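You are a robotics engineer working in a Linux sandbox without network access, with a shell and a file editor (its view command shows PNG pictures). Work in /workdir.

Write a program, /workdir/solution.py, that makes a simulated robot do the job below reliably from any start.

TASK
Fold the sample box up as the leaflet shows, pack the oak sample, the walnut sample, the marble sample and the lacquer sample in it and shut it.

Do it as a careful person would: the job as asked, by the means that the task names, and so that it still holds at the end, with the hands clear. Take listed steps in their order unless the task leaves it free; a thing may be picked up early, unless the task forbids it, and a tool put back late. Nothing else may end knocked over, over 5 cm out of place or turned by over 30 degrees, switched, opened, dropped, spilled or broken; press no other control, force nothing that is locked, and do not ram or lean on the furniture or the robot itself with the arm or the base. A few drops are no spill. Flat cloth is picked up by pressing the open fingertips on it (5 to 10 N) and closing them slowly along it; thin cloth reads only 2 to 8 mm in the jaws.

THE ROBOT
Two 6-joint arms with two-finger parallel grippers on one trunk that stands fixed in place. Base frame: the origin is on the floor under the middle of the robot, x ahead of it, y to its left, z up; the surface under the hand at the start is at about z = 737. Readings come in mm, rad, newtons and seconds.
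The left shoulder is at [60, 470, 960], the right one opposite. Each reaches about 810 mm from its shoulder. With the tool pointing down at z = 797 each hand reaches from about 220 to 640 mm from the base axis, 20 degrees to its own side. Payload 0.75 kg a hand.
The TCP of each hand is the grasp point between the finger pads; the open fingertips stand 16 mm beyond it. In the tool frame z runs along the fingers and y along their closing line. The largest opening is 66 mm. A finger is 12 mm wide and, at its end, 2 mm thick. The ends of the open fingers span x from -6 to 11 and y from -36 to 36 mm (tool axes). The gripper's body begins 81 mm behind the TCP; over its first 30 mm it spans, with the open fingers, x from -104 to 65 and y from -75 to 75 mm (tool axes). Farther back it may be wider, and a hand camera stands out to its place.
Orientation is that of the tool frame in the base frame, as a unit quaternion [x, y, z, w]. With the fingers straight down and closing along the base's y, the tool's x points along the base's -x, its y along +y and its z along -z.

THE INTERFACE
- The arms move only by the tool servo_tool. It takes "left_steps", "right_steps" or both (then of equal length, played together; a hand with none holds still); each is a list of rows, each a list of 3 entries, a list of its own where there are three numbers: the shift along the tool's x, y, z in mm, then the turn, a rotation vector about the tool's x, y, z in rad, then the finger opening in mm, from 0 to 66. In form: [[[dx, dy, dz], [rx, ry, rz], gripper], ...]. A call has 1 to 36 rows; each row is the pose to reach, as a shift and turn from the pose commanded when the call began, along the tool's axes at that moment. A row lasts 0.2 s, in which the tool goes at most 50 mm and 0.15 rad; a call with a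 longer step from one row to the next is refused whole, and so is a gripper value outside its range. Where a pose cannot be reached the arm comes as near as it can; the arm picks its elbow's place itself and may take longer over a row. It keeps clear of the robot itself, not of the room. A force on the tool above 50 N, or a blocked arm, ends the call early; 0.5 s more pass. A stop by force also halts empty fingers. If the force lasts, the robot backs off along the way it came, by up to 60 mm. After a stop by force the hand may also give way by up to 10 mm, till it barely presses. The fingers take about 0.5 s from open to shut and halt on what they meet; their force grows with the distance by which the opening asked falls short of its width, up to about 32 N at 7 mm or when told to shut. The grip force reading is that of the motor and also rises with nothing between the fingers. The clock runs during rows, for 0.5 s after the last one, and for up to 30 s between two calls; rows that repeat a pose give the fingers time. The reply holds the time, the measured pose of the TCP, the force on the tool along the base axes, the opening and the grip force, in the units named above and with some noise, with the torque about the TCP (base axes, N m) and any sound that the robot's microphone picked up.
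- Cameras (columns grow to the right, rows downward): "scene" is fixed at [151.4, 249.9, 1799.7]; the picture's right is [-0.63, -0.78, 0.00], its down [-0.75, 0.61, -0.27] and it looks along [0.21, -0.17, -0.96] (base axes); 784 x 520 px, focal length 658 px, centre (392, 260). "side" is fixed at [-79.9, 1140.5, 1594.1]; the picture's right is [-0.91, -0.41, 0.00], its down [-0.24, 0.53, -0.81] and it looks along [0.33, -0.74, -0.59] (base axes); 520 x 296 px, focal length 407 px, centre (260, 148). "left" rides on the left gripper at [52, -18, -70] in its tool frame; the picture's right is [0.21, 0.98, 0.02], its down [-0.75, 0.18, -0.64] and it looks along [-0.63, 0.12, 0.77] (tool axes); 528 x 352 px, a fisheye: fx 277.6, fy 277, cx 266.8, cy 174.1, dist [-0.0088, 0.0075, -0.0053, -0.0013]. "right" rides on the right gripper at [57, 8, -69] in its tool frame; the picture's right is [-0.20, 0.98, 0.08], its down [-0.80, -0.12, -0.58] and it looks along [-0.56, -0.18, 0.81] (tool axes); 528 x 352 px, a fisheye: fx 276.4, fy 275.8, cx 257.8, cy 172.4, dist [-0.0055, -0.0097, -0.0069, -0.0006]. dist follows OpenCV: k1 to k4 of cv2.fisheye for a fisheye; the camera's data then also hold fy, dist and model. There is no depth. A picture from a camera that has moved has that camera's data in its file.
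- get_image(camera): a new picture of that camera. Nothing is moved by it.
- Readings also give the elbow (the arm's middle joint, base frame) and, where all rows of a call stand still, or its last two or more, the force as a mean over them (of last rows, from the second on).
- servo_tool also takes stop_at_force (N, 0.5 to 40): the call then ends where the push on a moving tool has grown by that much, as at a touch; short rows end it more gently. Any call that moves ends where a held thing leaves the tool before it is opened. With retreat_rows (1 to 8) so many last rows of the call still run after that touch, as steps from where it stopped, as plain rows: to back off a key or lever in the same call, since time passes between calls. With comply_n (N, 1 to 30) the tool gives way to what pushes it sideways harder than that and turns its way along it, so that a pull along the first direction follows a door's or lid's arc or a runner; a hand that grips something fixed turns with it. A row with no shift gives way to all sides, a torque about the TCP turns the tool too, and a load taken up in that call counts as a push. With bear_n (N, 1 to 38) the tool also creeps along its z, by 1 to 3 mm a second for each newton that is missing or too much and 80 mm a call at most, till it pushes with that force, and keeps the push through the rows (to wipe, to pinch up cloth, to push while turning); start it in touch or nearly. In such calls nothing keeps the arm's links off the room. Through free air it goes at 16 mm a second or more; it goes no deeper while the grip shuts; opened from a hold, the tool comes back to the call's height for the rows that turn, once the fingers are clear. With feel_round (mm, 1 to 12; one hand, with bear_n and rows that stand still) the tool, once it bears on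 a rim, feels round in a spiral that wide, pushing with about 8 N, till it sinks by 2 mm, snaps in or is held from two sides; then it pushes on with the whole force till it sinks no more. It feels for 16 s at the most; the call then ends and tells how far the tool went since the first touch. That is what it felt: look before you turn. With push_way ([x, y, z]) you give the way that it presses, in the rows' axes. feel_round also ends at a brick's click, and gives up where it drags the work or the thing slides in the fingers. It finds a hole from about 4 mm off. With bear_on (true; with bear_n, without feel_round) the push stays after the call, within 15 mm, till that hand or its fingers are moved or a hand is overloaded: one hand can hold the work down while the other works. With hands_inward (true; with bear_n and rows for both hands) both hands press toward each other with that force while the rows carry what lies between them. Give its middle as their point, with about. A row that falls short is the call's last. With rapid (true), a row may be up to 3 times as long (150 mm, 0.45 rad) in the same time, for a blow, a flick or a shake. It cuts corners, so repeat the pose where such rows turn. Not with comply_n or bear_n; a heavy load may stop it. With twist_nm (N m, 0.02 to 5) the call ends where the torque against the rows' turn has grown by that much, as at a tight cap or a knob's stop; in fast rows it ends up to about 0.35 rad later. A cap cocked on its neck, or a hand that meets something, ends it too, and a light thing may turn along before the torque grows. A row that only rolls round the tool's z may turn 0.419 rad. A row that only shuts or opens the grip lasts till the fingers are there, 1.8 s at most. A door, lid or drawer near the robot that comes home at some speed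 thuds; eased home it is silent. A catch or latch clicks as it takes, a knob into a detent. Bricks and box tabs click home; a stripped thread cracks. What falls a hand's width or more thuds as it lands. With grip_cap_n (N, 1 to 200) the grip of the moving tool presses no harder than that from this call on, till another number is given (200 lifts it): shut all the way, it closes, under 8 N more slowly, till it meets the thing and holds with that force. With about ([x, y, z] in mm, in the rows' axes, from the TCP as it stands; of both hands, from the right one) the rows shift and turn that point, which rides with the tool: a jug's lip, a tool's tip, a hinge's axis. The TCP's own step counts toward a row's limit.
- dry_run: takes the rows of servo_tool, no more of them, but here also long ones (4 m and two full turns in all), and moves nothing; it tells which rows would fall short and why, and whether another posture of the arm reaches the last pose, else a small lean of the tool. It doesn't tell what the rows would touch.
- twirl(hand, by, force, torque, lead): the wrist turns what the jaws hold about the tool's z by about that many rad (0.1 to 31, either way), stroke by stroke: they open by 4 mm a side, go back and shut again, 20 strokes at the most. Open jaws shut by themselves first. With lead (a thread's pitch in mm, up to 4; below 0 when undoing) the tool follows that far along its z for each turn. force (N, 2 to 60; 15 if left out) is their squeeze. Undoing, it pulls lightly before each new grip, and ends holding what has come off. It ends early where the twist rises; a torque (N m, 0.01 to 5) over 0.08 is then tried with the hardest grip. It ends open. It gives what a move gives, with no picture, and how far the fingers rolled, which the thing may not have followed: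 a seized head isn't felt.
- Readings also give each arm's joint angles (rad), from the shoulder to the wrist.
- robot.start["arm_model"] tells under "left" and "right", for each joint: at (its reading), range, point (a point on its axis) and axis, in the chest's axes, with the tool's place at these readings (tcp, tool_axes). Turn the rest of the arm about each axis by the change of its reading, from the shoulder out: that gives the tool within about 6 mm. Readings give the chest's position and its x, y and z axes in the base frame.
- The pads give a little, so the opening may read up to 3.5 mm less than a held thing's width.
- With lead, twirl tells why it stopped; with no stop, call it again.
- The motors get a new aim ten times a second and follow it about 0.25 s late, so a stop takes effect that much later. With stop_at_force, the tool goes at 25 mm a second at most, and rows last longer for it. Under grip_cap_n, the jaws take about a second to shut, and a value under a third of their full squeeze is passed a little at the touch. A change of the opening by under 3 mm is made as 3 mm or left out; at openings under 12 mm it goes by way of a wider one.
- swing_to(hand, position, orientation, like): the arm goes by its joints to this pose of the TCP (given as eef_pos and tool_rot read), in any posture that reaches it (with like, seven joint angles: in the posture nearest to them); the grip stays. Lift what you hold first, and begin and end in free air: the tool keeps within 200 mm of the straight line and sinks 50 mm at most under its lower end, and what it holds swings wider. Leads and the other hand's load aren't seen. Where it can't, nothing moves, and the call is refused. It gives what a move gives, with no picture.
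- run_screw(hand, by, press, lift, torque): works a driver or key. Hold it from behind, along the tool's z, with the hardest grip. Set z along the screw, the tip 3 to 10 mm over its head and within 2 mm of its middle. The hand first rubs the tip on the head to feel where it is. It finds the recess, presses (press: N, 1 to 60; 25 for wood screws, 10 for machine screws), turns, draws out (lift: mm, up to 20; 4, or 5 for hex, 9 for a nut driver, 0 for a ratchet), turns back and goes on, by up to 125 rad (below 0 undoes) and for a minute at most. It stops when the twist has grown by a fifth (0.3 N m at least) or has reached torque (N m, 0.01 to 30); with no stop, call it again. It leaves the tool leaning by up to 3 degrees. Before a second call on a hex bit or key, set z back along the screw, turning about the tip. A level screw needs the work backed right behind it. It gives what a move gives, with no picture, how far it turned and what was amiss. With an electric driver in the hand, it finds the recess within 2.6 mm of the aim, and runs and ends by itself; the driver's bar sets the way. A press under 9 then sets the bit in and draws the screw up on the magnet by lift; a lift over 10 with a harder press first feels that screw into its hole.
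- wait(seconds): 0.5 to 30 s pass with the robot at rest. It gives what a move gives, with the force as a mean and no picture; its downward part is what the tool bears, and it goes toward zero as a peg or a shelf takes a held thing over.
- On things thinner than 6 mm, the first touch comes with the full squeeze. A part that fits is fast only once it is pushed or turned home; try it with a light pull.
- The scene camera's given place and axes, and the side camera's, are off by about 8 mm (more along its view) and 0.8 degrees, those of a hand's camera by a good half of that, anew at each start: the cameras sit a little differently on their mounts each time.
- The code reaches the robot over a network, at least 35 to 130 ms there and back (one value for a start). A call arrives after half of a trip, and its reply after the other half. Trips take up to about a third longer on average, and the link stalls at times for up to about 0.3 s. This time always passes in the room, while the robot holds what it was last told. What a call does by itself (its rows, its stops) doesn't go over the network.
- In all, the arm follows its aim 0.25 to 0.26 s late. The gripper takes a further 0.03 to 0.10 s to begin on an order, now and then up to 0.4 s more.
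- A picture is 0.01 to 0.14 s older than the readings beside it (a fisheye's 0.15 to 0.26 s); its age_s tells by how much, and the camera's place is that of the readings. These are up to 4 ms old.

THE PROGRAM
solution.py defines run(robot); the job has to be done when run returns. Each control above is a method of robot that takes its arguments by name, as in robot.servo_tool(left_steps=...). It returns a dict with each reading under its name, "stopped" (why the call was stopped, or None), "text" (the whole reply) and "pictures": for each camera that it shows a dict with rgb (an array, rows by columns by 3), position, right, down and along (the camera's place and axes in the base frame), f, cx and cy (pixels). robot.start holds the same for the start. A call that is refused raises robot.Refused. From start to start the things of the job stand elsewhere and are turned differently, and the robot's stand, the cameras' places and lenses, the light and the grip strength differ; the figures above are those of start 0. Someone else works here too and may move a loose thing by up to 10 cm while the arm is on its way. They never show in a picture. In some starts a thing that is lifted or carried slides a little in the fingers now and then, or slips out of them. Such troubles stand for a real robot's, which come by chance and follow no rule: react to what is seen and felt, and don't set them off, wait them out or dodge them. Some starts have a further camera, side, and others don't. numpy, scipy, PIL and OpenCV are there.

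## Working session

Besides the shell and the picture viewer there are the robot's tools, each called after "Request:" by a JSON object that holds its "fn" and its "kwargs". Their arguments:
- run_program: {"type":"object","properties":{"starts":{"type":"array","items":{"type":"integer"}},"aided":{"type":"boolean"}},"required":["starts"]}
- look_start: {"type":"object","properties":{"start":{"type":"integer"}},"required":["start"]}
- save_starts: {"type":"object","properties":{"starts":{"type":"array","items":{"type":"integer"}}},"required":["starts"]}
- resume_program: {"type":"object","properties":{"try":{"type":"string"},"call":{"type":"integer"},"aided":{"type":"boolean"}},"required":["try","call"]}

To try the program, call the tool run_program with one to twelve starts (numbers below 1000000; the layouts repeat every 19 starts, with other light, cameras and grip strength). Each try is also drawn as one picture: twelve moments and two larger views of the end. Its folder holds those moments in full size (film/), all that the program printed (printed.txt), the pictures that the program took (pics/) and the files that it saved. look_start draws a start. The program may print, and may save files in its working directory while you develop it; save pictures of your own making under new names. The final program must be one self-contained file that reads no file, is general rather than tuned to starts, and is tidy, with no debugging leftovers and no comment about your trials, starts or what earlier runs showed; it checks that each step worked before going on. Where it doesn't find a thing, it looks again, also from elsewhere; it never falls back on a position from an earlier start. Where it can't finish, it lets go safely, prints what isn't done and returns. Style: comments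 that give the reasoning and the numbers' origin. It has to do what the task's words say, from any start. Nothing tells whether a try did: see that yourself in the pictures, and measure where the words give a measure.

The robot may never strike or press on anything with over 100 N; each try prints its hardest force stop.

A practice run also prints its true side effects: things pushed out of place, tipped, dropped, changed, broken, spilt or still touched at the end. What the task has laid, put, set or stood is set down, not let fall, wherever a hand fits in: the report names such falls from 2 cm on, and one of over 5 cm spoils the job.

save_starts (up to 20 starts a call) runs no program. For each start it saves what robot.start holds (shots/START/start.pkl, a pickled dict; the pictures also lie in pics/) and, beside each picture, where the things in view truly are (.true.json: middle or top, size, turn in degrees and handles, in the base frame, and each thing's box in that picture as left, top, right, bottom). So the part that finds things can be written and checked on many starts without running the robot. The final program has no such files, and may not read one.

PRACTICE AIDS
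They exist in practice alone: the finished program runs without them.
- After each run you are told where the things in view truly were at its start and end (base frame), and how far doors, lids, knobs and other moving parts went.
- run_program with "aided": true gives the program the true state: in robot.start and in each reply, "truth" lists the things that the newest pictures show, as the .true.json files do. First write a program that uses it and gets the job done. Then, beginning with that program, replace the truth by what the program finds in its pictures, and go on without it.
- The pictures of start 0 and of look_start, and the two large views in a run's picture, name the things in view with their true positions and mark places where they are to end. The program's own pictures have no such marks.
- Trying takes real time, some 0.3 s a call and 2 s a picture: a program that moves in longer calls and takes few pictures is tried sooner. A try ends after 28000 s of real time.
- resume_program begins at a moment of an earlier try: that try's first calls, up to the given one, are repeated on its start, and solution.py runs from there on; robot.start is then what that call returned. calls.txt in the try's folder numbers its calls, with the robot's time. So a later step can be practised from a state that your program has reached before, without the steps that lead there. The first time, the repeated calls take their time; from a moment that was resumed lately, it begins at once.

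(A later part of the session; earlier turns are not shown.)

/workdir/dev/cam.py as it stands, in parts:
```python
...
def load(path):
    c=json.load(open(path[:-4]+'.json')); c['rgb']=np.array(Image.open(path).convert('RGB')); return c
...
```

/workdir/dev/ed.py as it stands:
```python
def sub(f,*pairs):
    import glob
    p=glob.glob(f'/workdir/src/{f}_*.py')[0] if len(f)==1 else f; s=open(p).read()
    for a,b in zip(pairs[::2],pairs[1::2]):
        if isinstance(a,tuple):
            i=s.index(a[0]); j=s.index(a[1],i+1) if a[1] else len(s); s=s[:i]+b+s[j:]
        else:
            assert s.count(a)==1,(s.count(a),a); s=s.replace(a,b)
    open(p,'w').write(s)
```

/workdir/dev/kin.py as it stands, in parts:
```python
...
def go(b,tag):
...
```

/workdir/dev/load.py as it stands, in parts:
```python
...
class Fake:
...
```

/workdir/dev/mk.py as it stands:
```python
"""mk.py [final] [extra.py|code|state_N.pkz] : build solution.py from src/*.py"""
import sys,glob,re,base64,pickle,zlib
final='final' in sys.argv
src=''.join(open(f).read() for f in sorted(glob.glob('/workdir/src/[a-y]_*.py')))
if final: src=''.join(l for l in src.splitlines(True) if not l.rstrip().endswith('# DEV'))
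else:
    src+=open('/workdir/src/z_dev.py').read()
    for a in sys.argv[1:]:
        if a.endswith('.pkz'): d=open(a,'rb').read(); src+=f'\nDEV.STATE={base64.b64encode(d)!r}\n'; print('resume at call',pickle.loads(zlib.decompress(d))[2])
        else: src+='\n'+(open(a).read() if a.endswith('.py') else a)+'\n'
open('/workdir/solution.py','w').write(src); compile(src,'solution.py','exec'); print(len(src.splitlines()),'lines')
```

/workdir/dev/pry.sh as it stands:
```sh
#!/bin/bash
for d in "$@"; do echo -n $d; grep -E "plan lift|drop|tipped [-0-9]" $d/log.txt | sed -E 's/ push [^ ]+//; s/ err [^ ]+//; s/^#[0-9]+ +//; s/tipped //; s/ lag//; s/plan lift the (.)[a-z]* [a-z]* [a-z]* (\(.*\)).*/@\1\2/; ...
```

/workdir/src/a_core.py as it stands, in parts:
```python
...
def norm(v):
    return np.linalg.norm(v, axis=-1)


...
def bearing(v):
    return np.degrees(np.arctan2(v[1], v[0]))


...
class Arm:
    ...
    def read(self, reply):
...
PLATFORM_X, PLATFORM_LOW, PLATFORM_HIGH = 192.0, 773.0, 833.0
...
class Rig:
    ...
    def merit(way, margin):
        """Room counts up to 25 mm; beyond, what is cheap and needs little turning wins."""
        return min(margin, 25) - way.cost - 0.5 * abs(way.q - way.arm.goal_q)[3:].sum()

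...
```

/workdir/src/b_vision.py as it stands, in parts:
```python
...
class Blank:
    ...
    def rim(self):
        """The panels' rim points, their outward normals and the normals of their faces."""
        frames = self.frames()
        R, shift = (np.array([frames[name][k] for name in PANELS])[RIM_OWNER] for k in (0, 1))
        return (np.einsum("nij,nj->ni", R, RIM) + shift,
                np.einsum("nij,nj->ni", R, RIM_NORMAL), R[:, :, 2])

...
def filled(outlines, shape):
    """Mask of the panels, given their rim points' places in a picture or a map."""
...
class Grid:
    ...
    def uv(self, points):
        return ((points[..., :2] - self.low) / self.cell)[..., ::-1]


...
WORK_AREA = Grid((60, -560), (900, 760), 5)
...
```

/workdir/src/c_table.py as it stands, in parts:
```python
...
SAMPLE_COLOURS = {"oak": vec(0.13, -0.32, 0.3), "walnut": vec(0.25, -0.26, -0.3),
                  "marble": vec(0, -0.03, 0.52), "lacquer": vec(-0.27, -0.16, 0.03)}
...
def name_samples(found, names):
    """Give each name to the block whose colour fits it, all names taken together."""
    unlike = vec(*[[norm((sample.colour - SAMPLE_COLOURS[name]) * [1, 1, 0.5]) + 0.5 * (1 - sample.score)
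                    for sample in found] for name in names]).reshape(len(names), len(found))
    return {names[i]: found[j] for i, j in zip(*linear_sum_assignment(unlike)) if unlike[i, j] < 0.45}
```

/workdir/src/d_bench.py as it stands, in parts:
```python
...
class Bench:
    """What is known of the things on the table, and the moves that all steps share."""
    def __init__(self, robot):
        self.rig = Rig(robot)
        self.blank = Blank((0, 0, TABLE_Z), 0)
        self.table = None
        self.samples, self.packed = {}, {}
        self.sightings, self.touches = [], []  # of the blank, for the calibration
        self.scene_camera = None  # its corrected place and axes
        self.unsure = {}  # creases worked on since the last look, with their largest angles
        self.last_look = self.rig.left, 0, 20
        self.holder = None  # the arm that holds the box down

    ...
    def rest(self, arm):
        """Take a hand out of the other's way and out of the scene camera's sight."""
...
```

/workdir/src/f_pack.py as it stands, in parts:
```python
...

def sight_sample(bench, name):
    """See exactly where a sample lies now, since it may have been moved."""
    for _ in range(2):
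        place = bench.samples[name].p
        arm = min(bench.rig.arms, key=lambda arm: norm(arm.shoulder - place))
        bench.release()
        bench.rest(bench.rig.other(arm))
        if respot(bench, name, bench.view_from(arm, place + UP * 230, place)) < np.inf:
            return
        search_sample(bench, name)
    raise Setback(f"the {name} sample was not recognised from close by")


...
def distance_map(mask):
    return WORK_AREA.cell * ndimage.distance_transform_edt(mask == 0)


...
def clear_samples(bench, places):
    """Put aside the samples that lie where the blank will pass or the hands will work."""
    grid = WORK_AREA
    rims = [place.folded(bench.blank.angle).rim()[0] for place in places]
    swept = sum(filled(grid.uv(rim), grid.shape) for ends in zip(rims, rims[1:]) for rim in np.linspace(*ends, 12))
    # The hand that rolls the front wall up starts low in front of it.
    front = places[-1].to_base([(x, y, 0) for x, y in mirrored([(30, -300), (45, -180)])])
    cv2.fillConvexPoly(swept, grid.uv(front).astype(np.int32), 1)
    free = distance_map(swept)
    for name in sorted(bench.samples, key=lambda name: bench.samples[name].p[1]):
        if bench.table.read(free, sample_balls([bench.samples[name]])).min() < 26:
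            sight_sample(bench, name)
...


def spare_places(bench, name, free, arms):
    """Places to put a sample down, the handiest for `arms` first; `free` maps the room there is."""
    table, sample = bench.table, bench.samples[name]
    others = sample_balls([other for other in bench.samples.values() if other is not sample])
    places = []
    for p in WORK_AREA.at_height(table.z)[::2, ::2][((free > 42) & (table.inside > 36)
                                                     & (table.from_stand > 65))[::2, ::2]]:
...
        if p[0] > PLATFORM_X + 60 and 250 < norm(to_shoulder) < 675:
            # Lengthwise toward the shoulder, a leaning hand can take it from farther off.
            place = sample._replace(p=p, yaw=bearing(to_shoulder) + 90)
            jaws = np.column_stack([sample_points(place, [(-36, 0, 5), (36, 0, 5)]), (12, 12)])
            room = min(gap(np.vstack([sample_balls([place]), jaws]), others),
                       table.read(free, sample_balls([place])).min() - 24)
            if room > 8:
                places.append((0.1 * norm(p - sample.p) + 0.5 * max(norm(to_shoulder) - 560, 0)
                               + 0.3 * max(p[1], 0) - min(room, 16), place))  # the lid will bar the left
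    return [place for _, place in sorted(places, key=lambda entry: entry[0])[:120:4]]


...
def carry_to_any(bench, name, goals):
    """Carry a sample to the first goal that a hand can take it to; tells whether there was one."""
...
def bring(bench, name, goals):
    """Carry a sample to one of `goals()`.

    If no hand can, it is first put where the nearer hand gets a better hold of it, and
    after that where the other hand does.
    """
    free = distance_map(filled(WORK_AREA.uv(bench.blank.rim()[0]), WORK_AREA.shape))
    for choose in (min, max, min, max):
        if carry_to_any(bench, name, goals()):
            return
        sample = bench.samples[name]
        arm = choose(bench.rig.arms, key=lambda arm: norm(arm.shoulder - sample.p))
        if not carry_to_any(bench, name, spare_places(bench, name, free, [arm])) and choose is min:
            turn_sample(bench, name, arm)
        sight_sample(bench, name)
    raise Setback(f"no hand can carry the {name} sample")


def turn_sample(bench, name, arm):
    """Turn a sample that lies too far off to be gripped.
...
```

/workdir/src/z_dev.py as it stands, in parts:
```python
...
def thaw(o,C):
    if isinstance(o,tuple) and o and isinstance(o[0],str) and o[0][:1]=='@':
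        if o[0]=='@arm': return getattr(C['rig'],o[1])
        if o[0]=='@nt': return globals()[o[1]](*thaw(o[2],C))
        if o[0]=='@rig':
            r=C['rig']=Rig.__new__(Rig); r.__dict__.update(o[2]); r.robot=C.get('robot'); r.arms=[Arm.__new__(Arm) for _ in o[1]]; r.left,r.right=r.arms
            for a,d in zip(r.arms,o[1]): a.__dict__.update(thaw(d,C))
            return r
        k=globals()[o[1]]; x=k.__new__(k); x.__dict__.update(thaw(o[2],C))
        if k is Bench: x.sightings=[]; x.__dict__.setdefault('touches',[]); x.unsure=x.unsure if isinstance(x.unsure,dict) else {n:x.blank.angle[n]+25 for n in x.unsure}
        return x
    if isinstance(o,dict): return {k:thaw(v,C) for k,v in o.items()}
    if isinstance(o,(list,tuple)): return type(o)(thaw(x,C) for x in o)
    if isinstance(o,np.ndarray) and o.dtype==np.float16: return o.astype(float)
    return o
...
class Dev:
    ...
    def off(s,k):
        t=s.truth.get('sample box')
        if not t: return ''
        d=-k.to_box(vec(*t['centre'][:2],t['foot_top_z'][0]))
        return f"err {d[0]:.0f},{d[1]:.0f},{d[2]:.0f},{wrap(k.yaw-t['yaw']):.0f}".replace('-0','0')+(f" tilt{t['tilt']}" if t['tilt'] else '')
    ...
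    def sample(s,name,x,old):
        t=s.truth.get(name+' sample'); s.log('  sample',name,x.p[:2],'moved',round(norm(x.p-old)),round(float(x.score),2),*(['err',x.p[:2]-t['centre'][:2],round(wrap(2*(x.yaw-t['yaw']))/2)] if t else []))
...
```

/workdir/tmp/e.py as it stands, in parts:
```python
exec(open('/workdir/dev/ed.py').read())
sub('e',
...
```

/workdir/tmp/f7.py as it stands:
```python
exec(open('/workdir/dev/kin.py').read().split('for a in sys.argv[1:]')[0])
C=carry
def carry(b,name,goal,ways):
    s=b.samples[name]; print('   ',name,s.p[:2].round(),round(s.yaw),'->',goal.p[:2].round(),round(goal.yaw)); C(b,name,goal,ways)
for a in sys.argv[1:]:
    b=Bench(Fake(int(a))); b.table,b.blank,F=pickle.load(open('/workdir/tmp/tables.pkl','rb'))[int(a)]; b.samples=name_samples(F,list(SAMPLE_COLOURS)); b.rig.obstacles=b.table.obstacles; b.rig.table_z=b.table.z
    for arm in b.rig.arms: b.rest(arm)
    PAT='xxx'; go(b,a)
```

```bash
cd /workdir && python3 - <<'E'
exec(open('/workdir/dev/ed.py').read())
sub('f', '''            bring(bench, name, lambda: spare_places(bench, name, free, bench.rig.arms))''',
'''            # The raised lid will be in the left hand's way, so the right hand's places go first.
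            bring(bench, name, lambda: (spare_places(bench, name, free, bench.rig.right)
                                        or spare_places(bench, name, free, bench.rig.left)))''',
 '''def spare_places(bench, name, free, arms):
    """Places to put a sample down, the handiest for `arms` first;''', '''def spare_places(bench, name, free, arm):
    """Places to put a sample down, the handiest for an arm first;''',
 'to_shoulder = min((arm.shoulder - p for arm in arms), key=norm)[:2]', 'to_shoulder = (arm.shoulder - p)[:2]',
 '250 < norm(to_shoulder) < 675', '250 < norm(to_shoulder) < 695',
 "  # the lid will bar the left", "", "spare_places(bench, name, free, [arm])", "spare_places(bench, name, free, arm)")
E
python3 tmp/f7.py 10 0 1 2 3 4 6 7 8 9 > tmp/a.txt & python3 tmp/f7.py 5 12 11 13 14 15 16 17 18 > tmp/b.txt; wait; cat tmp/a.txt tmp/b.txt | sed -E 's/\.//g; s/ +/ /g; s/\[ /[/g; s/^ (.)[a-z]* /\1/' | awk '/^##/{print $0; print "   " s; s=""; next} {s=s $0 "; "}' | cut -c1-330
```

```text
## 10 FAIL 1 calibrate the hands: no hand can carry the walnut sample t=101 n=52 cpu=15
   m[450 -105] 88 -> [550 -230] -64; l[534 -9] 120 -> [570 -320] -74; w[513 144] 124 -> [530 150] 236; w[530 150] 236 -> [530 150] 236; 
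## 5 ok t=1371 n=479 cpu=14
   w[546 -99] 100 -> [550 -240] -65; l[438 -21] 88 -> [610 -160] -61; o[576 3] 156 -> [620 -70] -54; m[603 117] 36 -> [610 90] 235; o[620 -70] -54 -> [432 25] 5; w[550 -240] -65 -> [366 19] 5; m[610 90] 235 -> [438 -48] 5; l[610 -160] -61 -> [372 -53] 5; 
## 12 ok t=1378 n=471 cpu=14
   o[519 12] 128 -> [590 -200] -63; w[426 18] 88 -> [640 -120] -59; m[567 120] 152 -> [610 120] 238; l[549 219] 80 -> [600 230] 246; l[600 230] 246 -> [630 220] 246; o[590 -200] -63 -> [443 70] 17; w[640 -120] -59 -> [380 50] 17; m[610 120] 238 -> [464 0] 17; l[630 220] 246 -> [401 -19] 17; Traceback (most recent call last):
  File "/workdir/tmp/f7.py", line 6, in <module>
    b=Bench(Fake(int(a))); b.table,b.blank,F=pickle.load(open('/workdir/tmp/tables.pkl','rb'))[int(a)]; b.samples=name_samples(F,list(SAMPLE_COLOURS)); b.rig.obstacles=b.table.obstacles; b.rig.table_z=b.table.z
                                             ~~~~~~~~~~~~~~~~~~~~~~~~~~~~~~~~~~~~~~~~~~~~~~~~~^^^^^^^^
KeyError: 0
Traceback (most recent call last):
  File "/workdir/tmp/f7.py", line 6, in <module>
    b=Bench(Fake(int(a))); b.table,b.blank,F=pickle.load(open('/workdir/tmp/tables.pkl','rb'))[int(a)]; b.samples=name_samples(F,list(SAMPLE_COLOURS)); b.rig.obstacles=b.table.obstacles; b.rig.table_z=b.table.z
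                                             ~~~~~~~~~~~~~~~~~~~~~~~~~~~~~~~~~~~~~~~~~~~~~~~~~^^^^^^^^
KeyError: 11
```

```bash
cd /workdir && python3 - <<'E'
exec(open('/workdir/dev/ed.py').read())
sub('f', 'free, bench.rig.right)', 'free, [bench.rig.right])', 'free, bench.rig.left)', 'free, [bench.rig.left])',
 '''def spare_places(bench, name, free, arm):
    """Places to put a sample down, the handiest for an arm first;''', '''def spare_places(bench, name, free, arms):
    """Places for a sample that all `arms` reach, the handiest first;''',
 ('        to_shoulder = (arm', '            jaws = '),
'''        far = max(norm((arm.shoulder - p)[:2]) for arm in arms)
        if p[0] > PLATFORM_X + 60 and 250 < far < 695:
            # Lengthwise toward the shoulder, a leaning hand can take it from farther off.
            place = sample._replace(p=p, yaw=bearing(sum(arm.shoulder - p for arm in arms)) + 90)
''', '0.5 * max(norm(to_shoulder) - 560, 0)', '0.5 * max(far - 560, 0)',
 ('    If no hand can, it is first put', '        sight_sample(bench, name)\n    raise'),
'''    If no hand can, it is put where the nearer hand gets a better hold of it, and if that
    does not help, it is passed to the other hand.
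    """
    free = distance_map(filled(WORK_AREA.uv(bench.blank.rim()[0]), WORK_AREA.shape))
    near, far = sorted(bench.rig.arms, key=lambda arm: norm(arm.shoulder - bench.samples[name].p))
    for arms in ([near], [near, far], [far], []):
        if carry_to_any(bench, name, goals()):
            return
        if arms and not carry_to_any(bench, name, spare_places(bench, name, free, arms)) and arms == [near]:
            turn_sample(bench, name, near)
''')
E
python3 - <<'E'
import pickle
exec(open('/workdir/dev/load.py').read())
print(list(pickle.load(open('/workdir/tmp/tables.pkl','rb'))))
E
ls runs/*/state_1.pkz | sed -E 's/runs.([0-9]+)_start([0-9]+).*/\2:\1/' | sort -n | tr '\n' ' '
cat > tmp/f7.py <<'E'
exec(open('/workdir/dev/kin.py').read().split('for a in sys.argv[1:]')[0])
C=carry
def carry(b,name,goal,ways):
    s=b.samples[name]; w=max(ways,key=lambda w:b.rig.merit(w,w.margin)); LL.append(f"{name[0]}{s.p[0]:.0f},{s.p[1]:.0f}>{goal.p[0]:.0f},{goal.p[1]:.0f} {w.arm.name[0].upper()}{w.option[0]}m{w.margin:.0f}"); C(b,name,goal,ways)
TT=pickle.load(open('/workdir/tmp/tables.pkl','rb'))
for a in sys.argv[1:]:
    LL=[]; F=sorted(glob.glob(f'/workdir/runs/*_start{a}/state_1.pkz'))
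    if F and F[-1]>'/workdir/runs/07': b=thaw(pickle.loads(zlib.decompress(open(F[-1],'rb').read()))[0],{})
    elif int(a) in TT:
        b=Bench(Fake(int(a))); b.table,b.blank,F=TT[int(a)]; b.samples=name_samples(F,list(SAMPLE_COLOURS)); b.rig.obstacles=b.table.obstacles; b.rig.table_z=b.table.z
        for arm in b.rig.arms: b.rest(arm)
    else: continue
    PAT='xxx'; go(b,a); print('  ',' | '.join(LL))
E
cp tmp/f7.py dev/kin3.py; python3 tmp/f7.py 10 0 1 2 3 4 > tmp/a.txt & python3 tmp/f7.py 5 12 11 13 14 15 16 17 18 7 8 > tmp/b.txt; wait; cat tmp/a.txt tmp/b.txt
```

```text
[1, 10, 12, 16, 14, 5]
0:081 0:084 0:088 1:052 1:053 1:054 1:081 1:084 1:088 2:081 2:084 3:081 3:084 3:088 4:055 4:056 4:058 4:094 5:094 6:094 7:094 8:094 9:094 14:053 14:054 14:055 14:056 14:058 14:068 14:069 ## 10 ok t=1242 n=423 cpu=15
   m450,-105>550,-230 R0m46 | l534,-9>570,-320 R24m8 | w513,144>530,150 L0m27 | w530,150>540,0 L-36m11 | w540,0>640,-250 R-36m16 | o630,-153>429,2 R24m2 | w640,-250>363,3 R-12m8 | m550,-230>428,-71 R0m10 | l570,-320>362,-70 R0m7
## 0 ok t=1261 n=426 cpu=16
   l453,-186>510,-270 R0m48 | o315,-141>600,-300 R0m19 | w513,-54>580,-210 R12m26 | m354,-18>600,-120 R24m27 | m600,-120>620,-130 R-24m20 | o600,-300>425,3 R-12m9 | w580,-210>359,3 R0m6 | m620,-130>425,-70 R-24m8 | l510,-270>359,-70 R0m6
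## 1 ok t=1129 n=373 cpu=14
   o450,-279>490,-300 R0m48 | m255,-150>290,-340 R-24m24 | w561,-147>560,-230 R12m24 | o490,-300>421,-0 R-12m9 | w560,-230>356,3 R0m6 | m290,-340>418,-73 R0m8 | l228,-258>352,-70 R0m4
## 2 ok t=1220 n=414 cpu=15
   o456,-168>490,-320 R0m25 | w303,-159>270,-280 R-12m33 | l363,-60>590,-320 R0m20 | m531,-237>560,-230 R0m21 | o490,-320>426,1 R-12m9 | w270,-280>360,-0 R0m7 | m560,-230>428,-72 R0m10 | l590,-320>362,-73 R0m7
## 3 ok t=1193 n=407 cpu=16
   w408,-159>510,-270 R0m32 | m540,-129>580,-210 R12m28 | l432,-60>290,-290 R0m37 | o273,-15>460,-380 R-12m25 | o460,-380>425,1 R-12m10 | w510,-270>359,1 R0m8 | m580,-210>425,-72 R0m11 | l290,-290>359,-72 R0m8
## 4 ok t=1125 n=374 cpu=14
   w420,-219>290,-290 R0m34 | l330,-159>320,-390 R0m20 | o558,-129>570,-210 R-12m29 | o570,-210>423,1 R-12m9 | w290,-290>357,3 R0m7 | m516,-279>421,-72 R0m10 | l320,-390>355,-70 R0m7
## 5 FAIL 1 calibrate the hands: no hand can carry the oak sample t=203 n=105 cpu=41
   w546,-99>550,-230 R24m43 | l441,-21>610,-160 R24m35 | o579,6>620,-70 R36m5 | o620,-70>470,-190 R-36m8
## 12 ok t=1378 n=471 cpu=14
   o519,12>590,-200 R24m6 | w426,18>640,-120 R36m21 | m567,120>610,120 L-24m14 | l549,219>600,230 L12m41 | l600,230>630,220 L-24m35 | o590,-200>443,70 R-24m6 | w640,-120>380,50 R-36m1 | m610,120>464,0 L-24m11 | l630,220>401,-19 L-12m8
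## 14 ok t=1153 n=385 cpu=15
   w294,-174>270,-280 R-12m34 | l432,-150>550,-230 R0m47 | m285,-69>490,-310 R0m25 | o420,-24>590,-310 R0m19 | o590,-310>423,3 R-12m9 | w270,-280>357,4 R0m6 | m490,-310>422,-70 R0m8 | l550,-230>356,-69 R0m6
## 16 ok t=1238 n=419 cpu=17
   w279,-93>550,-230 R-12m24 | o411,-30>590,-150 R-24m32 | l531,-9>420,-40 L36m7 | l420,-40>640,-250 R-24m22 | m297,3>610,-60 R36m16 | o590,-150>422,2 R-12m10 | w550,-230>356,4 R0m7 | m610,-60>420,-70 R-36m2 | l640,-250>354,-69 R-12m9
## 7 ok t=1199 n=399 cpu=14
   m381,-264>290,-290 R0m37 | w483,-225>510,-270 R0m48 | l306,-111>310,-390 R0m20 | o423,-102>480,-370 R0m22 | o480,-370>422,2 R-12m9 | w510,-270>356,4 R0m6 | m290,-290>419,-71 R0m8 | l310,-390>354,-69 R0m6
## 8 ok t=1167 n=398 cpu=14
   l309,-210>260,-270 R-12m24 | o381,-147>510,-270 R0m48 | m507,-135>590,-320 R0m23 | w294,-45>480,-360 R0m29 | o510,-270>424,-2 R-12m9 | w480,-360>358,-1 R0m6 | m590,-320>423,-75 R0m10 | l260,-270>357,-74 R0m6
```

```bash
cd /workdir && python3 - <<'E'
exec(open('/workdir/dev/ed.py').read())
sub('f', '''[bench.samples[name]])).min() < 26:''', '''[bench.samples[name]])).min() < (12 if name in bench.put_aside else 26):''',
 '''free, [bench.rig.left])))
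''', '''free, [bench.rig.left])))
            bench.put_aside.add(name)
''')
sub('d', 'self.samples, self.packed = {}, {}', 'self.samples, self.packed, self.put_aside = {}, {}, set()')
sub('z', "x.__dict__.setdefault('touches',[]);", "x.__dict__.setdefault('touches',[]); x.__dict__.setdefault('put_aside',set());")
E
python3 dev/kin3.py 10 0 16 > tmp/a.txt & python3 dev/kin3.py 5 12 6 > tmp/b.txt; wait; cat tmp/a.txt tmp/b.txt; python3 dev/mk.py "DEV.patience=5"
```

```text
## 10 ok t=1242 n=423 cpu=14
   m450,-105>550,-230 R0m46 | l534,-9>570,-320 R24m8 | w513,144>530,150 L0m27 | w530,150>540,0 L-36m11 | w540,0>640,-250 R-36m16 | o630,-153>429,2 R24m2 | w640,-250>363,3 R-12m8 | m550,-230>428,-71 R0m10 | l570,-320>362,-70 R0m7
## 0 ok t=1246 n=419 cpu=14
   l453,-186>510,-270 R0m48 | o315,-141>600,-300 R0m19 | w513,-54>580,-210 R12m26 | m354,-18>600,-120 R24m27 | o600,-300>422,-0 R-12m9 | w580,-210>356,2 R0m6 | m600,-120>420,-73 R-24m8 | l510,-270>354,-71 R0m6
## 16 ok t=1238 n=419 cpu=16
   w279,-93>550,-230 R-12m24 | o411,-30>590,-150 R-24m32 | l531,-9>420,-40 L36m7 | l420,-40>640,-250 R-24m22 | m297,3>610,-60 R36m16 | o590,-150>422,2 R-12m10 | w550,-230>356,4 R0m7 | m610,-60>420,-70 R-36m2 | l640,-250>354,-69 R-12m9
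## 5 ok t=1222 n=428 cpu=12
   w546,-99>550,-230 R24m43 | l441,-21>610,-160 R24m35 | o579,6>620,-70 R36m5 | o620,-70>430,27 R-36m1 | w550,-230>365,15 R0m8 | m603,117>443,-45 L24m11 | l610,-160>378,-57 R-24m9
## 12 ok t=1378 n=471 cpu=13
   o519,12>590,-200 R24m6 | w426,18>640,-120 R36m21 | m567,120>610,120 L-24m14 | l549,219>600,230 L12m41 | l600,230>630,220 L-24m35 | o590,-200>443,70 R-24m6 | w640,-120>380,50 R-36m1 | m610,120>464,0 L-24m11 | l630,220>401,-19 L-12m8
## 6 ok t=1243 n=426 cpu=14
   l480,-126>550,-230 R0m47 | w387,-51>260,-270 R12m26 | m273,-27>590,-150 R12m12 | o504,24>640,-260 R-36m21 | o640,-260>424,2 R-12m9 | w260,-270>358,3 R0m6 | m590,-150>423,-71 R-12m8 | l550,-230>357,-70 R0m7
2438 lines
```

Request:
{"fn": "run_program", "kwargs": {"starts": [4,5,7,8,10,12], "aided": true}}

```text
start 4: the program ran to its end; ended at 1582 s after 664 calls; force stops 0; side effects: none; picture: runs/102_start4/film.png
truly, at the start (base frame, mm): sample box middle [411.0, 119.0, 733.0], turned 6.0 degrees; oak sample middle [558.0, -128.0, 740.0], turned 19.0 degrees; sample box inside top [411.0, 120.0, 734.0], turned 6.0 degrees; walnut sample middle [422.0, -217.0, 740.0], turned -43.0 degrees; marble sample middle [517.0, -280.0, 740.0], turned -156.0 degrees; lacquer sample middle [331.0, -157.0, 740.0], turned 121.0 degrees; sample box left front ear middle [309.0, -6.0, 733.0], turned to -0.0 degrees (shut 90.0, open 0.0); sample box left side middle [296.0, 105.0, 733.0], turned to 0.0 degrees (shut 90.0, open 0.0); sample box front wall middle [424.0, 8.0, 733.0], turned to -0.0 degrees (shut 90.0, open 0.0); sample box wall top middle [427.0, -19.0, 733.0], turned to -0.0 degrees (shut 90.0, open 0.0); sample box inner wall middle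 [430.0, -45.0, 733.0], turned to 0.0 degrees (shut 90.0, open 0.0); sample box left back ear middle [284.0, 215.0, 733.0], turned to 0.0 degrees (shut 90.0, open 0.0); sample box back wall middle [399.0, 229.0, 733.0], turned to -0.0 degrees (shut 90.0, open 0.0); sample box right front ear middle [539.0, 20.0, 733.0], turned to -0.0 degrees (shut 90.0, open 0.0); sample box right side middle [526.0, 132.0, 733.0], turned to 0.0 degrees (shut 90.0, open 0.0); sample box left lid wing middle [281.0, 325.0, 733.0], turned to 0.0 degrees (shut 90.0, open 0.0)
truly, at the end (base frame, mm): sample box middle [393.0, -29.0, 733.0], turned -2.0 degrees; oak sample middle [426.0, 10.0, 743.0], turned -2.0 degrees; sample box inside top [393.0, -28.0, 734.0], turned -2.0 degrees; walnut sample middle [361.0, 12.0, 743.0], turned -1.0 degrees; marble sample middle [426.0, -66.0, 743.0], turned 178.0 degrees; lacquer sample middle [360.0, -60.0, 743.0], turned 177.0 degrees; sample box wall top middle [391.0, -113.0, 781.0], turned to 87.1 degrees (shut 90.0, open 0.0); sample box left front ear middle [328.0, -111.0, 757.0], turned to 89.6 degrees (shut 90.0, open 0.0); sample box front wall middle [391.0, -116.0, 757.0], turned to 89.4 degrees (shut 90.0, open 0.0); sample box inner wall middle [391.0, -109.0, 757.0], turned to 92.0 degrees (shut 90.0, open 0.0); sample box lid flap middle [391.0, -105.0, 761.0], turned to 86.9 degrees (shut 90.0, open 0.0); sample box right front ear middle [453.0, -115.0, 757.0], turned to 89.6 degrees (shut 90.0, open 0.0); sample box left back ear middle [331.0, 56.0, 757.0], turned to 89.4 degrees (shut 90.0, open 0.0); sample box back wall middle [396.0, 58.0, 757.0], turned to 87.4 degrees (shut 90.0, open 0.0); sample box left side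 middle [301.0, -27.0, 757.0], turned to 89.6 degrees (shut 90.0, open 0.0); sample box left lid wing middle [307.0, -23.0, 762.0], turned to 91.8 degrees (shut 90.0, open 0.0)
truly, parts that move: sample box left front ear turns from 90 (shut) to 0 (open) degrees: -0 at the start, -4.3 to 144.5 on the way, 89.6 at the end; sample box left side turns from 90 (shut) to 0 (open) degrees: 0 at the start, 0 to 136.6 on the way, 89.6 at the end; sample box front wall turns from 90 (shut) to 0 (open) degrees: -0 at the start, -0.1 to 90.6 on the way, 89.4 at the end; sample box wall top turns from 90 (shut) to 0 (open) degrees: -0 at the start, -0 to 94 on the way, 87.1 at the end; sample box inner wall turns from 90 (shut) to 0 (open) degrees: 0 at the start, -0.3 to 125.2 on the way, 92 at the end; sample box left back ear turns from 90 (shut) to 0 (open) degrees: 0 at the start, -4.2 to 155 on the way, 89.4 at the end; sample box back wall turns from 90 (shut) to 0 (open) degrees: -0 at the start, -3.3 to 90.6 on the way, 87.4 at the end; sample box right front ear turns from 90 (shut) to 0 (open) degrees: -0 at the start, -0 to 142.9 on the way, 89.6 at the end

start 5: the program ran to its end; ended at 481 s after 285 calls; force stops 5, the hardest at 54 N; side effects: none; picture: runs/102_start5/film.png
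truly, at the start (base frame, mm): sample box middle [304.0, 249.0, 746.0], turned 48.0 degrees; oak sample middle [579.0, 3.0, 753.0], turned 156.0 degrees; sample box inside top [303.0, 250.0, 748.0], turned 48.0 degrees; walnut sample middle [547.0, -100.0, 753.0], turned -81.0 degrees; marble sample middle [604.0, 117.0, 753.0], turned -145.0 degrees; lacquer sample middle [442.0, -23.0, 753.0], turned 88.0 degrees; sample box left front ear middle [311.0, 88.0, 746.0], turned to -0.0 degrees (shut 90.0, open 0.0); sample box inner wall middle [427.0, 140.0, 746.0], turned to 0.0 degrees (shut 90.0, open 0.0); sample box wall top middle [407.0, 157.0, 746.0], turned to -0.0 degrees (shut 90.0, open 0.0); sample box front wall middle [387.0, 176.0, 746.0], turned to -0.0 degrees (shut 90.0, open 0.0); sample box right side middle [381.0, 336.0, 746.0], turned to 0.0 degrees (shut 90.0, open 0.0); sample box right front ear middle [465.0, 261.0, 746.0], turned to -0.0 degrees (shut 90.0, open 0.0); sample box left side middle [227.0, 163.0, 746.0], turned to 0.0 degrees (shut 90.0, open 0.0); sample box back wall middle [221.0, 323.0, 746.0], turned to -0.0 degrees (shut 90.0, open 0.0); sample box right back ear middle [298.0, 409.0, 746.0], turned to 0.0 degrees (shut 90.0, open 0.0); sample box left back ear middle [145.0, 236.0, 746.0], turned to 0.0 degrees (shut 90.0, open 0.0)
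truly, at the end (base frame, mm): sample box middle [292.0, 0.0, 746.0], turned -12.0 degrees; oak sample middle [625.0, -69.0, 753.0], turned 126.0 degrees; sample box inside top [293.0, 2.0, 748.0], turned -12.0 degrees; walnut sample middle [553.0, -231.0, 753.0], turned -63.0 degrees; marble sample middle [604.0, 117.0, 753.0], turned -145.0 degrees; lacquer sample middle [613.0, -162.0, 753.0], turned 119.0 degrees; sample box lid flap middle [357.0, 311.0, 746.0], turned to -0.0 degrees (shut 90.0, open 0.0); sample box left lid wing middle [234.0, 237.0, 746.0], turned to 0.0 degrees (shut 90.0, open 0.0); sample box lid middle [337.0, 212.0, 746.0], turned to 0.0 degrees (shut 90.0, open 0.0); leaflet middle [492.0, 554.0, 877.0], turned -49.0 degrees; sample box inner wall middle [259.0, -161.0, 746.0], turned to -0.0 degrees (shut 90.0, open 0.0); sample box right lid wing middle [441.0, 194.0, 746.0], turned to -0.0 degrees (shut 90.0, open 0.0); sample box wall top middle [264.0, -135.0, 746.0], turned to -0.0 degrees (shut 90.0, open 0.0); sample box right front ear middle [383.0, -133.0, 746.0], turned to 0.0 degrees (shut 90.0, open 0.0); sample box left back ear middle [202.0, 132.0, 746.0], turned to 0.0 degrees (shut 90.0, open 0.0); sample box back wall middle [315.0, 109.0, 746.0], turned to -0.0 degrees (shut 90.0, open 0.0)
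truly, parts that move: sample box left front ear turns from 90 (shut) to 0 (open) degrees: -0 at the start, -0 to -0 on the way, 0 at the end; sample box inner wall turns from 90 (shut) to 0 (open) degrees: 0 at the start, 0 to 0 on the way, -0 at the end; sample box wall top turns from 90 (shut) to 0 (open) degrees: -0 at the start, -0 to -0 on the way, -0 at the end; sample box front wall turns from 90 (shut) to 0 (open) degrees: -0 at the start, -0 to -0 on the way, -0 at the end; sample box right side turns from 90 (shut) to 0 (open) degrees: 0 at the start, 0 to 0 on the way, -0 at the end; sample box right front ear turns from 90 (shut) to 0 (open) degrees: -0 at the start, -0 to -0 on the way, 0 at the end; sample box left side turns from 90 (shut) to 0 (open) degrees: 0 at the start, 0 to 0 on the way, 0 at the end; sample box back wall turns from 90 (shut) to 0 (open) degrees: -0 at the start, -0 to -0 on the way, -0 at the end
Could not calibrate the hands: the left arm was stopped: stopped in row 4 (left hand): the force on the tool passed its limit at 51 N (the readings are from after the stop); the commanded pose is now the measured one.

start 7: the program ran to its end; ended at 1813 s after 756 calls; force stops 0; side effects: none; picture: runs/102_start7/film.png
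truly, at the start (base frame, mm): sample box middle [379.0, 164.0, 734.0], turned 13.0 degrees; oak sample middle [431.0, -102.0, 741.0], turned 3.0 degrees; sample box inside top [379.0, 166.0, 735.0], turned 13.0 degrees; walnut sample middle [492.0, -225.0, 741.0], turned -179.0 degrees; marble sample middle [391.0, -264.0, 741.0], turned -126.0 degrees; lacquer sample middle [316.0, -112.0, 741.0], turned 12.0 degrees; sample box left side middle [266.0, 139.0, 734.0], turned to 0.0 degrees (shut 90.0, open 0.0); sample box front wall middle [403.0, 56.0, 734.0], turned to -0.0 degrees (shut 90.0, open 0.0); sample box left front ear middle [291.0, 29.0, 734.0], turned to -0.0 degrees (shut 90.0, open 0.0); sample box wall top middle [409.0, 29.0, 734.0], turned to -0.0 degrees (shut 90.0, open 0.0); sample box inner wall middle [415.0, 3.0, 734.0], turned to 0.0 degrees (shut 90.0, open 0.0); sample box back wall middle [355.0, 272.0, 734.0], turned to -0.0 degrees (shut 90.0, open 0.0); sample box left back ear middle [242.0, 246.0, 734.0], turned to 0.0 degrees (shut 90.0, open 0.0); sample box right side middle [492.0, 190.0, 734.0], turned to 0.0 degrees (shut 90.0, open 0.0); sample box right front ear middle [516.0, 80.0, 734.0], turned to -0.0 degrees (shut 90.0, open 0.0); sample box right back ear middle [467.0, 297.0, 734.0], turned to 0.0 degrees (shut 90.0, open 0.0)
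truly, at the end (base frame, mm): sample box middle [406.0, -26.0, 734.0], turned -1.0 degrees; oak sample middle [441.0, 11.0, 744.0], turned 0.0 degrees; sample box inside top [406.0, -24.0, 735.0], turned -1.0 degrees; walnut sample middle [377.0, 17.0, 744.0], turned -180.0 degrees; marble sample middle [436.0, -64.0, 744.0], turned -1.0 degrees; lacquer sample middle [373.0, -60.0, 744.0], turned -1.0 degrees; sample box wall top middle [405.0, -110.0, 782.0], turned to 89.4 degrees (shut 90.0, open 0.0); sample box left front ear middle [342.0, -109.0, 758.0], turned to 89.6 degrees (shut 90.0, open 0.0); sample box front wall middle [405.0, -113.0, 758.0], turned to 89.4 degrees (shut 90.0, open 0.0); sample box inner wall middle [405.0, -106.0, 758.0], turned to 89.7 degrees (shut 90.0, open 0.0); sample box lid flap middle [405.0, -101.0, 762.0], turned to 86.9 degrees (shut 90.0, open 0.0); sample box right front ear middle [467.0, -110.0, 758.0], turned to 89.6 degrees (shut 90.0, open 0.0); sample box left back ear middle [343.0, 58.0, 758.0], turned to 89.4 degrees (shut 90.0, open 0.0); sample box back wall middle [408.0, 62.0, 758.0], turned to 87.4 degrees (shut 90.0, open 0.0); sample box left side middle [315.0, -25.0, 758.0], turned to 89.6 degrees (shut 90.0, open 0.0); sample box left lid wing middle [320.0, -21.0, 763.0], turned to 92.7 degrees (shut 90.0, open 0.0)
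truly, parts that move: sample box left side turns from 90 (shut) to 0 (open) degrees: 0 at the start, 0 to 136 on the way, 89.6 at the end; sample box front wall turns from 90 (shut) to 0 (open) degrees: -0 at the start, -0.1 to 93 on the way, 89.4 at the end; sample box left front ear turns from 90 (shut) to 0 (open) degrees: -0 at the start, -3.2 to 144.7 on the way, 89.6 at the end; sample box wall top turns from 90 (shut) to 0 (open) degrees: -0 at the start, -0.1 to 94.1 on the way, 89.4 at the end; sample box inner wall turns from 90 (shut) to 0 (open) degrees: 0 at the start, -0.4 to 123.1 on the way, 89.7 at the end; sample box back wall turns from 90 (shut) to 0 (open) degrees: -0 at the start, -1.5 to 90.6 on the way, 87.4 at the end; sample box left back ear turns from 90 (shut) to 0 (open) degrees: 0 at the start, -3.2 to 154.8 on the way, 89.4 at the end; sample box right side turns from 90 (shut) to 0 (open) degrees: 0 at the start, 0 to 136.1 on the way, 89.6 at the end

start 8: the program ran to its end; ended at 1257 s after 561 calls; force stops 1, the hardest at 50 N; side effects: sample box front is still touched; sample box roll is still touched; sample box inner is still touched; picture: runs/102_start8/film.png
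truly, at the start (base frame, mm): sample box middle [374.0, 224.0, 732.0], turned 8.0 degrees; oak sample middle [386.0, -147.0, 739.0], turned 111.0 degrees; sample box inside top [374.0, 226.0, 733.0], turned 8.0 degrees; walnut sample middle [297.0, -45.0, 739.0], turned -160.0 degrees; marble sample middle [510.0, -135.0, 739.0], turned -128.0 degrees; lacquer sample middle [313.0, -211.0, 739.0], turned 168.0 degrees; sample box left front ear middle [275.0, 97.0, 732.0], turned to -0.0 degrees (shut 90.0, open 0.0); sample box front wall middle [389.0, 114.0, 732.0], turned to -0.0 degrees (shut 90.0, open 0.0); sample box wall top middle [393.0, 87.0, 732.0], turned to -0.0 degrees (shut 90.0, open 0.0); sample box left side middle [259.0, 208.0, 732.0], turned to 0.0 degrees (shut 90.0, open 0.0); sample box inner wall middle [397.0, 61.0, 732.0], turned to 0.0 degrees (shut 90.0, open 0.0); sample box right front ear middle [504.0, 129.0, 732.0], turned to -0.0 degrees (shut 90.0, open 0.0); sample box right side middle [489.0, 240.0, 732.0], turned to 0.0 degrees (shut 90.0, open 0.0); sample box left back ear middle [245.0, 317.0, 732.0], turned to 0.0 degrees (shut 90.0, open 0.0); sample box back wall middle [359.0, 334.0, 732.0], turned to -0.0 degrees (shut 90.0, open 0.0); sample box right back ear middle [473.0, 349.0, 732.0], turned to 0.0 degrees (shut 90.0, open 0.0)
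truly, at the end (base frame, mm): sample box middle [387.0, -42.0, 732.0], turned 0.0 degrees; oak sample middle [512.0, -270.0, 739.0], turned 113.0 degrees; sample box inside top [387.0, -41.0, 733.0], turned 0.0 degrees; walnut sample middle [482.0, -349.0, 739.0], turned -74.0 degrees; marble sample middle [596.0, -318.0, 739.0], turned -73.0 degrees; lacquer sample middle [261.0, -273.0, 739.0], turned 135.0 degrees; sample box right front ear middle [450.0, -125.0, 756.0], turned to 90.0 degrees (shut 90.0, open 0.0); sample box left front ear middle [325.0, -126.0, 756.0], turned to 90.0 degrees (shut 90.0, open 0.0); sample box inner wall middle [387.0, -122.0, 756.0], turned to 88.7 degrees (shut 90.0, open 0.0); sample box front wall middle [387.0, -129.0, 756.0], turned to 90.5 degrees (shut 90.0, open 0.0); sample box wall top middle [387.0, -125.0, 779.0], turned to 92.0 degrees (shut 90.0, open 0.0); sample box left side middle [295.0, -42.0, 756.0], turned to 89.5 degrees (shut 90.0, open 0.0); sample box right side middle [479.0, -42.0, 756.0], turned to 89.5 degrees (shut 90.0, open 0.0); sample box left back ear middle [322.0, 40.0, 756.0], turned to 91.7 degrees (shut 90.0, open 0.0); sample box right back ear middle [452.0, 39.0, 756.0], turned to 94.6 degrees (shut 90.0, open 0.0); sample box back wall middle [387.0, 68.0, 732.0], turned to 0.0 degrees (shut 90.0, open 0.0)
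truly, parts that move: sample box left front ear turns from 90 (shut) to 0 (open) degrees: -0 at the start, -4.6 to 142.3 on the way, 90 at the end; sample box front wall turns from 90 (shut) to 0 (open) degrees: -0 at the start, -0.1 to 93.1 on the way, 90.5 at the end; sample box wall top turns from 90 (shut) to 0 (open) degrees: -0 at the start, -0 to 92 on the way, 92 at the end; sample box left side turns from 90 (shut) to 0 (open) degrees: 0 at the start, 0 to 136.7 on the way, 89.5 at the end; sample box inner wall turns from 90 (shut) to 0 (open) degrees: 0 at the start, -0.4 to 122.6 on the way, 88.7 at the end; sample box right front ear turns from 90 (shut) to 0 (open) degrees: -0 at the start, -1.4 to 145.6 on the way, 90 at the end; sample box right side turns from 90 (shut) to 0 (open) degrees: 0 at the start, 0 to 134.8 on the way, 89.5 at the end; sample box left back ear turns from 90 (shut) to 0 (open) degrees: 0 at the start, -4.6 to 154.3 on the way, 91.7 at the end
Could not fold and lock the front wall: the left arm was stopped: out of reach.
The hands could not be drawn back: the left arm was stopped: out of reach.

start 10: the program ran to its end; ended at 1933 s after 878 calls; force stops 4, the hardest at 63 N; side effects: none; picture: runs/102_start10/film.png
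truly, at the start (base frame, mm): sample box middle [321.0, 123.0, 738.0], turned 24.0 degrees; oak sample middle [631.0, -154.0, 745.0], turned 67.0 degrees; sample box inside top [321.0, 124.0, 740.0], turned 24.0 degrees; walnut sample middle [515.0, 144.0, 745.0], turned -55.0 degrees; marble sample middle [453.0, -104.0, 745.0], turned -92.0 degrees; lacquer sample middle [536.0, -8.0, 745.0], turned 119.0 degrees; sample box inner wall middle [389.0, -28.0, 738.0], turned to 0.0 degrees (shut 90.0, open 0.0); sample box wall top middle [378.0, -3.0, 738.0], turned to -0.0 degrees (shut 90.0, open 0.0); sample box front wall middle [367.0, 22.0, 738.0], turned to -0.0 degrees (shut 90.0, open 0.0); sample box left front ear middle [262.0, -27.0, 738.0], turned to -0.0 degrees (shut 90.0, open 0.0); sample box right front ear middle [473.0, 68.0, 738.0], turned to -0.0 degrees (shut 90.0, open 0.0); sample box back wall middle [276.0, 224.0, 738.0], turned to -0.0 degrees (shut 90.0, open 0.0); sample box right side middle [427.0, 170.0, 738.0], turned to 0.0 degrees (shut 90.0, open 0.0); sample box right back ear middle [381.0, 271.0, 738.0], turned to 0.0 degrees (shut 90.0, open 0.0); sample box left side middle [216.0, 75.0, 738.0], turned to 0.0 degrees (shut 90.0, open 0.0); sample box left back ear middle [171.0, 176.0, 738.0], turned to 0.0 degrees (shut 90.0, open 0.0)
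truly, at the end (base frame, mm): sample box middle [404.0, -24.0, 738.0], turned 6.0 degrees; oak sample middle [430.0, 18.0, 748.0], turned -178.0 degrees; sample box inside top [404.0, -23.0, 740.0], turned 6.0 degrees; walnut sample middle [366.0, 11.0, 748.0], turned -177.0 degrees; marble sample middle [439.0, -59.0, 748.0], turned 3.0 degrees; lacquer sample middle [373.0, -61.0, 748.0], turned -177.0 degrees; leaflet middle [585.0, 408.0, 869.0], turned -50.0 degrees; sample box left front ear middle [350.0, -114.0, 763.0], turned to 89.6 degrees (shut 90.0, open 0.0); sample box wall top middle [413.0, -108.0, 786.0], turned to 88.6 degrees (shut 90.0, open 0.0); sample box front wall middle [413.0, -111.0, 762.0], turned to 89.4 degrees (shut 90.0, open 0.0); sample box inner wall middle [412.0, -104.0, 763.0], turned to 90.6 degrees (shut 90.0, open 0.0); sample box lid flap middle [412.0, -99.0, 766.0], turned to 86.9 degrees (shut 90.0, open 0.0); sample box left back ear middle [331.0, 52.0, 762.0], turned to 89.4 degrees (shut 90.0, open 0.0); sample box back wall middle [395.0, 63.0, 762.0], turned to 87.4 degrees (shut 90.0, open 0.0); sample box right front ear middle [475.0, -101.0, 763.0], turned to 89.6 degrees (shut 90.0, open 0.0); sample box left side middle [313.0, -34.0, 762.0], turned to 89.2 degrees (shut 90.0, open 0.0)
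truly, parts that move: sample box inner wall turns from 90 (shut) to 0 (open) degrees: 0 at the start, -0.5 to 123.5 on the way, 90.6 at the end; sample box wall top turns from 90 (shut) to 0 (open) degrees: -0 at the start, -0 to 93.5 on the way, 88.6 at the end; sample box front wall turns from 90 (shut) to 0 (open) degrees: -0 at the start, -0.1 to 93.3 on the way, 89.4 at the end; sample box left front ear turns from 90 (shut) to 0 (open) degrees: -0 at the start, -2.2 to 144 on the way, 89.6 at the end; sample box right front ear turns from 90 (shut) to 0 (open) degrees: -0 at the start, -2.5 to 147 on the way, 89.6 at the end; sample box back wall turns from 90 (shut) to 0 (open) degrees: -0 at the start, -0.2 to 90.6 on the way, 87.4 at the end; sample box right side turns from 90 (shut) to 0 (open) degrees: 0 at the start, 0 to 135.6 on the way, 89.2 at the end; sample box right back ear turns from 90 (shut) to 0 (open) degrees: 0 at the start, -2.5 to 155.8 on the way, 89.4 at the end

start 12: the program ran to its end; ended at 547 s after 307 calls; force stops 2, the hardest at 57 N; side effects: none; picture: runs/102_start12/film.png
truly, at the start (base frame, mm): sample box middle [275.0, 244.0, 739.0], turned 43.0 degrees; oak sample middle [517.0, 18.0, 746.0], turned -51.0 degrees; sample box inside top [274.0, 245.0, 740.0], turned 43.0 degrees; walnut sample middle [426.0, 23.0, 746.0], turned -90.0 degrees; marble sample middle [566.0, 128.0, 746.0], turned -27.0 degrees; lacquer sample middle [546.0, 226.0, 746.0], turned -101.0 degrees; leaflet middle [486.0, 574.0, 870.0], turned -42.0 degrees; sample box right side middle [360.0, 323.0, 739.0], turned to 0.0 degrees (shut 90.0, open 0.0); sample box right back ear middle [284.0, 403.0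, 739.0], turned to 0.0 degrees (shut 90.0, open 0.0); sample box left front ear middle [268.0, 83.0, 739.0], turned to -0.0 degrees (shut 90.0, open 0.0); sample box right front ear middle [437.0, 241.0, 739.0], turned to -0.0 degrees (shut 90.0, open 0.0); sample box inner wall middle [388.0, 123.0, 739.0], turned to 0.0 degrees (shut 90.0, open 0.0); sample box wall top middle [370.0, 143.0, 739.0], turned to -0.0 degrees (shut 90.0, open 0.0); sample box right lid wing middle [202.0, 476.0, 739.0], turned to 0.0 degrees (shut 90.0, open 0.0); sample box back wall middle [200.0, 324.0, 739.0], turned to -0.0 degrees (shut 90.0, open 0.0); sample box front wall middle [351.0, 163.0, 739.0], turned to -0.0 degrees (shut 90.0, open 0.0)
truly, at the end (base frame, mm): sample box middle [358.0, 68.0, 739.0], turned 53.0 degrees; oak sample middle [597.0, -192.0, 746.0], turned -62.0 degrees; sample box inside top [357.0, 69.0, 741.0], turned 53.0 degrees; walnut sample middle [648.0, -112.0, 746.0], turned -58.0 degrees; marble sample middle [607.0, 127.0, 746.0], turned 58.0 degrees; lacquer sample middle [594.0, 237.0, 746.0], turned -115.0 degrees; sample box right lid wing middle [247.0, 285.0, 739.0], turned to 0.0 degrees (shut 90.0, open 0.0); sample box right back ear middle [340.0, 226.0, 739.0], turned to 0.0 degrees (shut 90.0, open 0.0); leaflet middle [486.0, 574.0, 870.0], turned -42.0 degrees; sample box lid middle [186.0, 199.0, 739.0], turned to 0.0 degrees (shut 90.0, open 0.0); sample box lid flap middle [105.0, 260.0, 739.0], turned to 0.0 degrees (shut 90.0, open 0.0); sample box back wall middle [270.0, 135.0, 739.0], turned to -0.0 degrees (shut 90.0, open 0.0); sample box right side middle [428.0, 160.0, 739.0], turned to -0.0 degrees (shut 90.0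, open 0.0); sample box left front ear middle [377.0, -92.0, 739.0], turned to 0.0 degrees (shut 90.0, open 0.0); sample box left lid wing middle [119.0, 117.0, 739.0], turned to 0.0 degrees (shut 90.0, open 0.0); sample box left back ear middle [200.0, 43.0, 739.0], turned to 0.0 degrees (shut 90.0, open 0.0)
truly, parts that move: sample box right side turns from 90 (shut) to 0 (open) degrees: 0 at the start, 0 to 0 on the way, -0 at the end; sample box right back ear turns from 90 (shut) to 0 (open) degrees: 0 at the start, 0 to 0.1 on the way, 0 at the end; sample box left front ear turns from 90 (shut) to 0 (open) degrees: -0 at the start, -0 to -0 on the way, 0 at the end; sample box right front ear turns from 90 (shut) to 0 (open) degrees: -0 at the start, -0 to -0 on the way, 0 at the end; sample box inner wall turns from 90 (shut) to 0 (open) degrees: 0 at the start, 0 to 0.6 on the way, 0 at the end; sample box wall top turns from 90 (shut) to 0 (open) degrees: -0 at the start, -0.5 to -0 on the way, -0 at the end; sample box right lid wing turns from 90 (shut) to 0 (open) degrees: 0 at the start, 0 to 0 on the way, 0 at the end; sample box back wall turns from 90 (shut) to 0 (open) degrees: -0 at the start, -0 to -0 on the way, -0 at the end
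Could not calibrate the hands: the blank does not get to its place.
```

```bash
cd /workdir && python3 dev/sum.py 102 | cut -c1-400
```

```text
## 102_start10 last step 18 pushes 9 maxerr 5 
  [1]#130 the left arm was stopped:  at 50 N  
  [1]#167 the left arm was stopped:  at 50 N  
  [1]#181 the left arm was stopped:  at 50 N  LS134 
  [3]#371 the left arm was stopped:  at 63 N  RS135 RBE156 LBE155 RFE146 LFE143 pWT55 rWT80 rWT92 RW154 LW157 FL111 bFL110 fL93
## 102_start12 last step 1 pushes 8 maxerr 0 
  [1]#70 the walnut sample has moved 
  [1]#212 the right arm was stopped:  at 57 N  
  [1]#227 the right arm was stopped:  at 50 N  
  [1]#296 the blank does not get to its place 
  [1]#301 the blank does not get to its place 
  [1]#306 the blank does not get to its place
## 102_start4 last step 18 pushes 3 maxerr 2 LS136 RS129 RBE156 LBE155 RFE143 LFE144 pWT56 rWT81 rWT94 RW154 LW155 FL111 bFL111 fL93
## 102_start5 last step 1 pushes 5 maxerr 0 
  [1]#218 the left arm was stopped:  at 53 N  
  [1]#234 the left arm was stopped:  at 54 N  
  [1]#249 the left arm was stopped:  at 53 N  
  [1]#266 the left arm was stopped:  at 52 N  
  [1]#281 the left arm was stopped:  at 51 N 
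## 102_start7 last step 18 pushes 5 maxerr 10 
  [2]#209 the left side did not come up LS135 
  [3]#256 no hand reaches to lift the right side 
  [3]#262 no hand reaches to lift the right side RS135 RBE157 LBE155 RFE147 LFE145 pWT57 rWT77 rWT92 rWT94 RW153 LW157 FL112 
  [16]#661 the marble sample slipped out of the fingers bFL110 fL93
## 102_start8 last step 9 pushes 4 maxerr 3 LS136 
  [2]#213 the left arm was stopped: out of reach 
  [3]#229 the left arm was stopped:  at 50 N  
  [3]#267 the right side did not come up RS134 RBE159 LBE154 RFE145 LFE142 pWT57 [9]tight0 
  [9]#503 the left arm was stopped: out of reach pWT58 rWT78 rWT91 
  [9]#560 the left arm was stopped: out of reach
```

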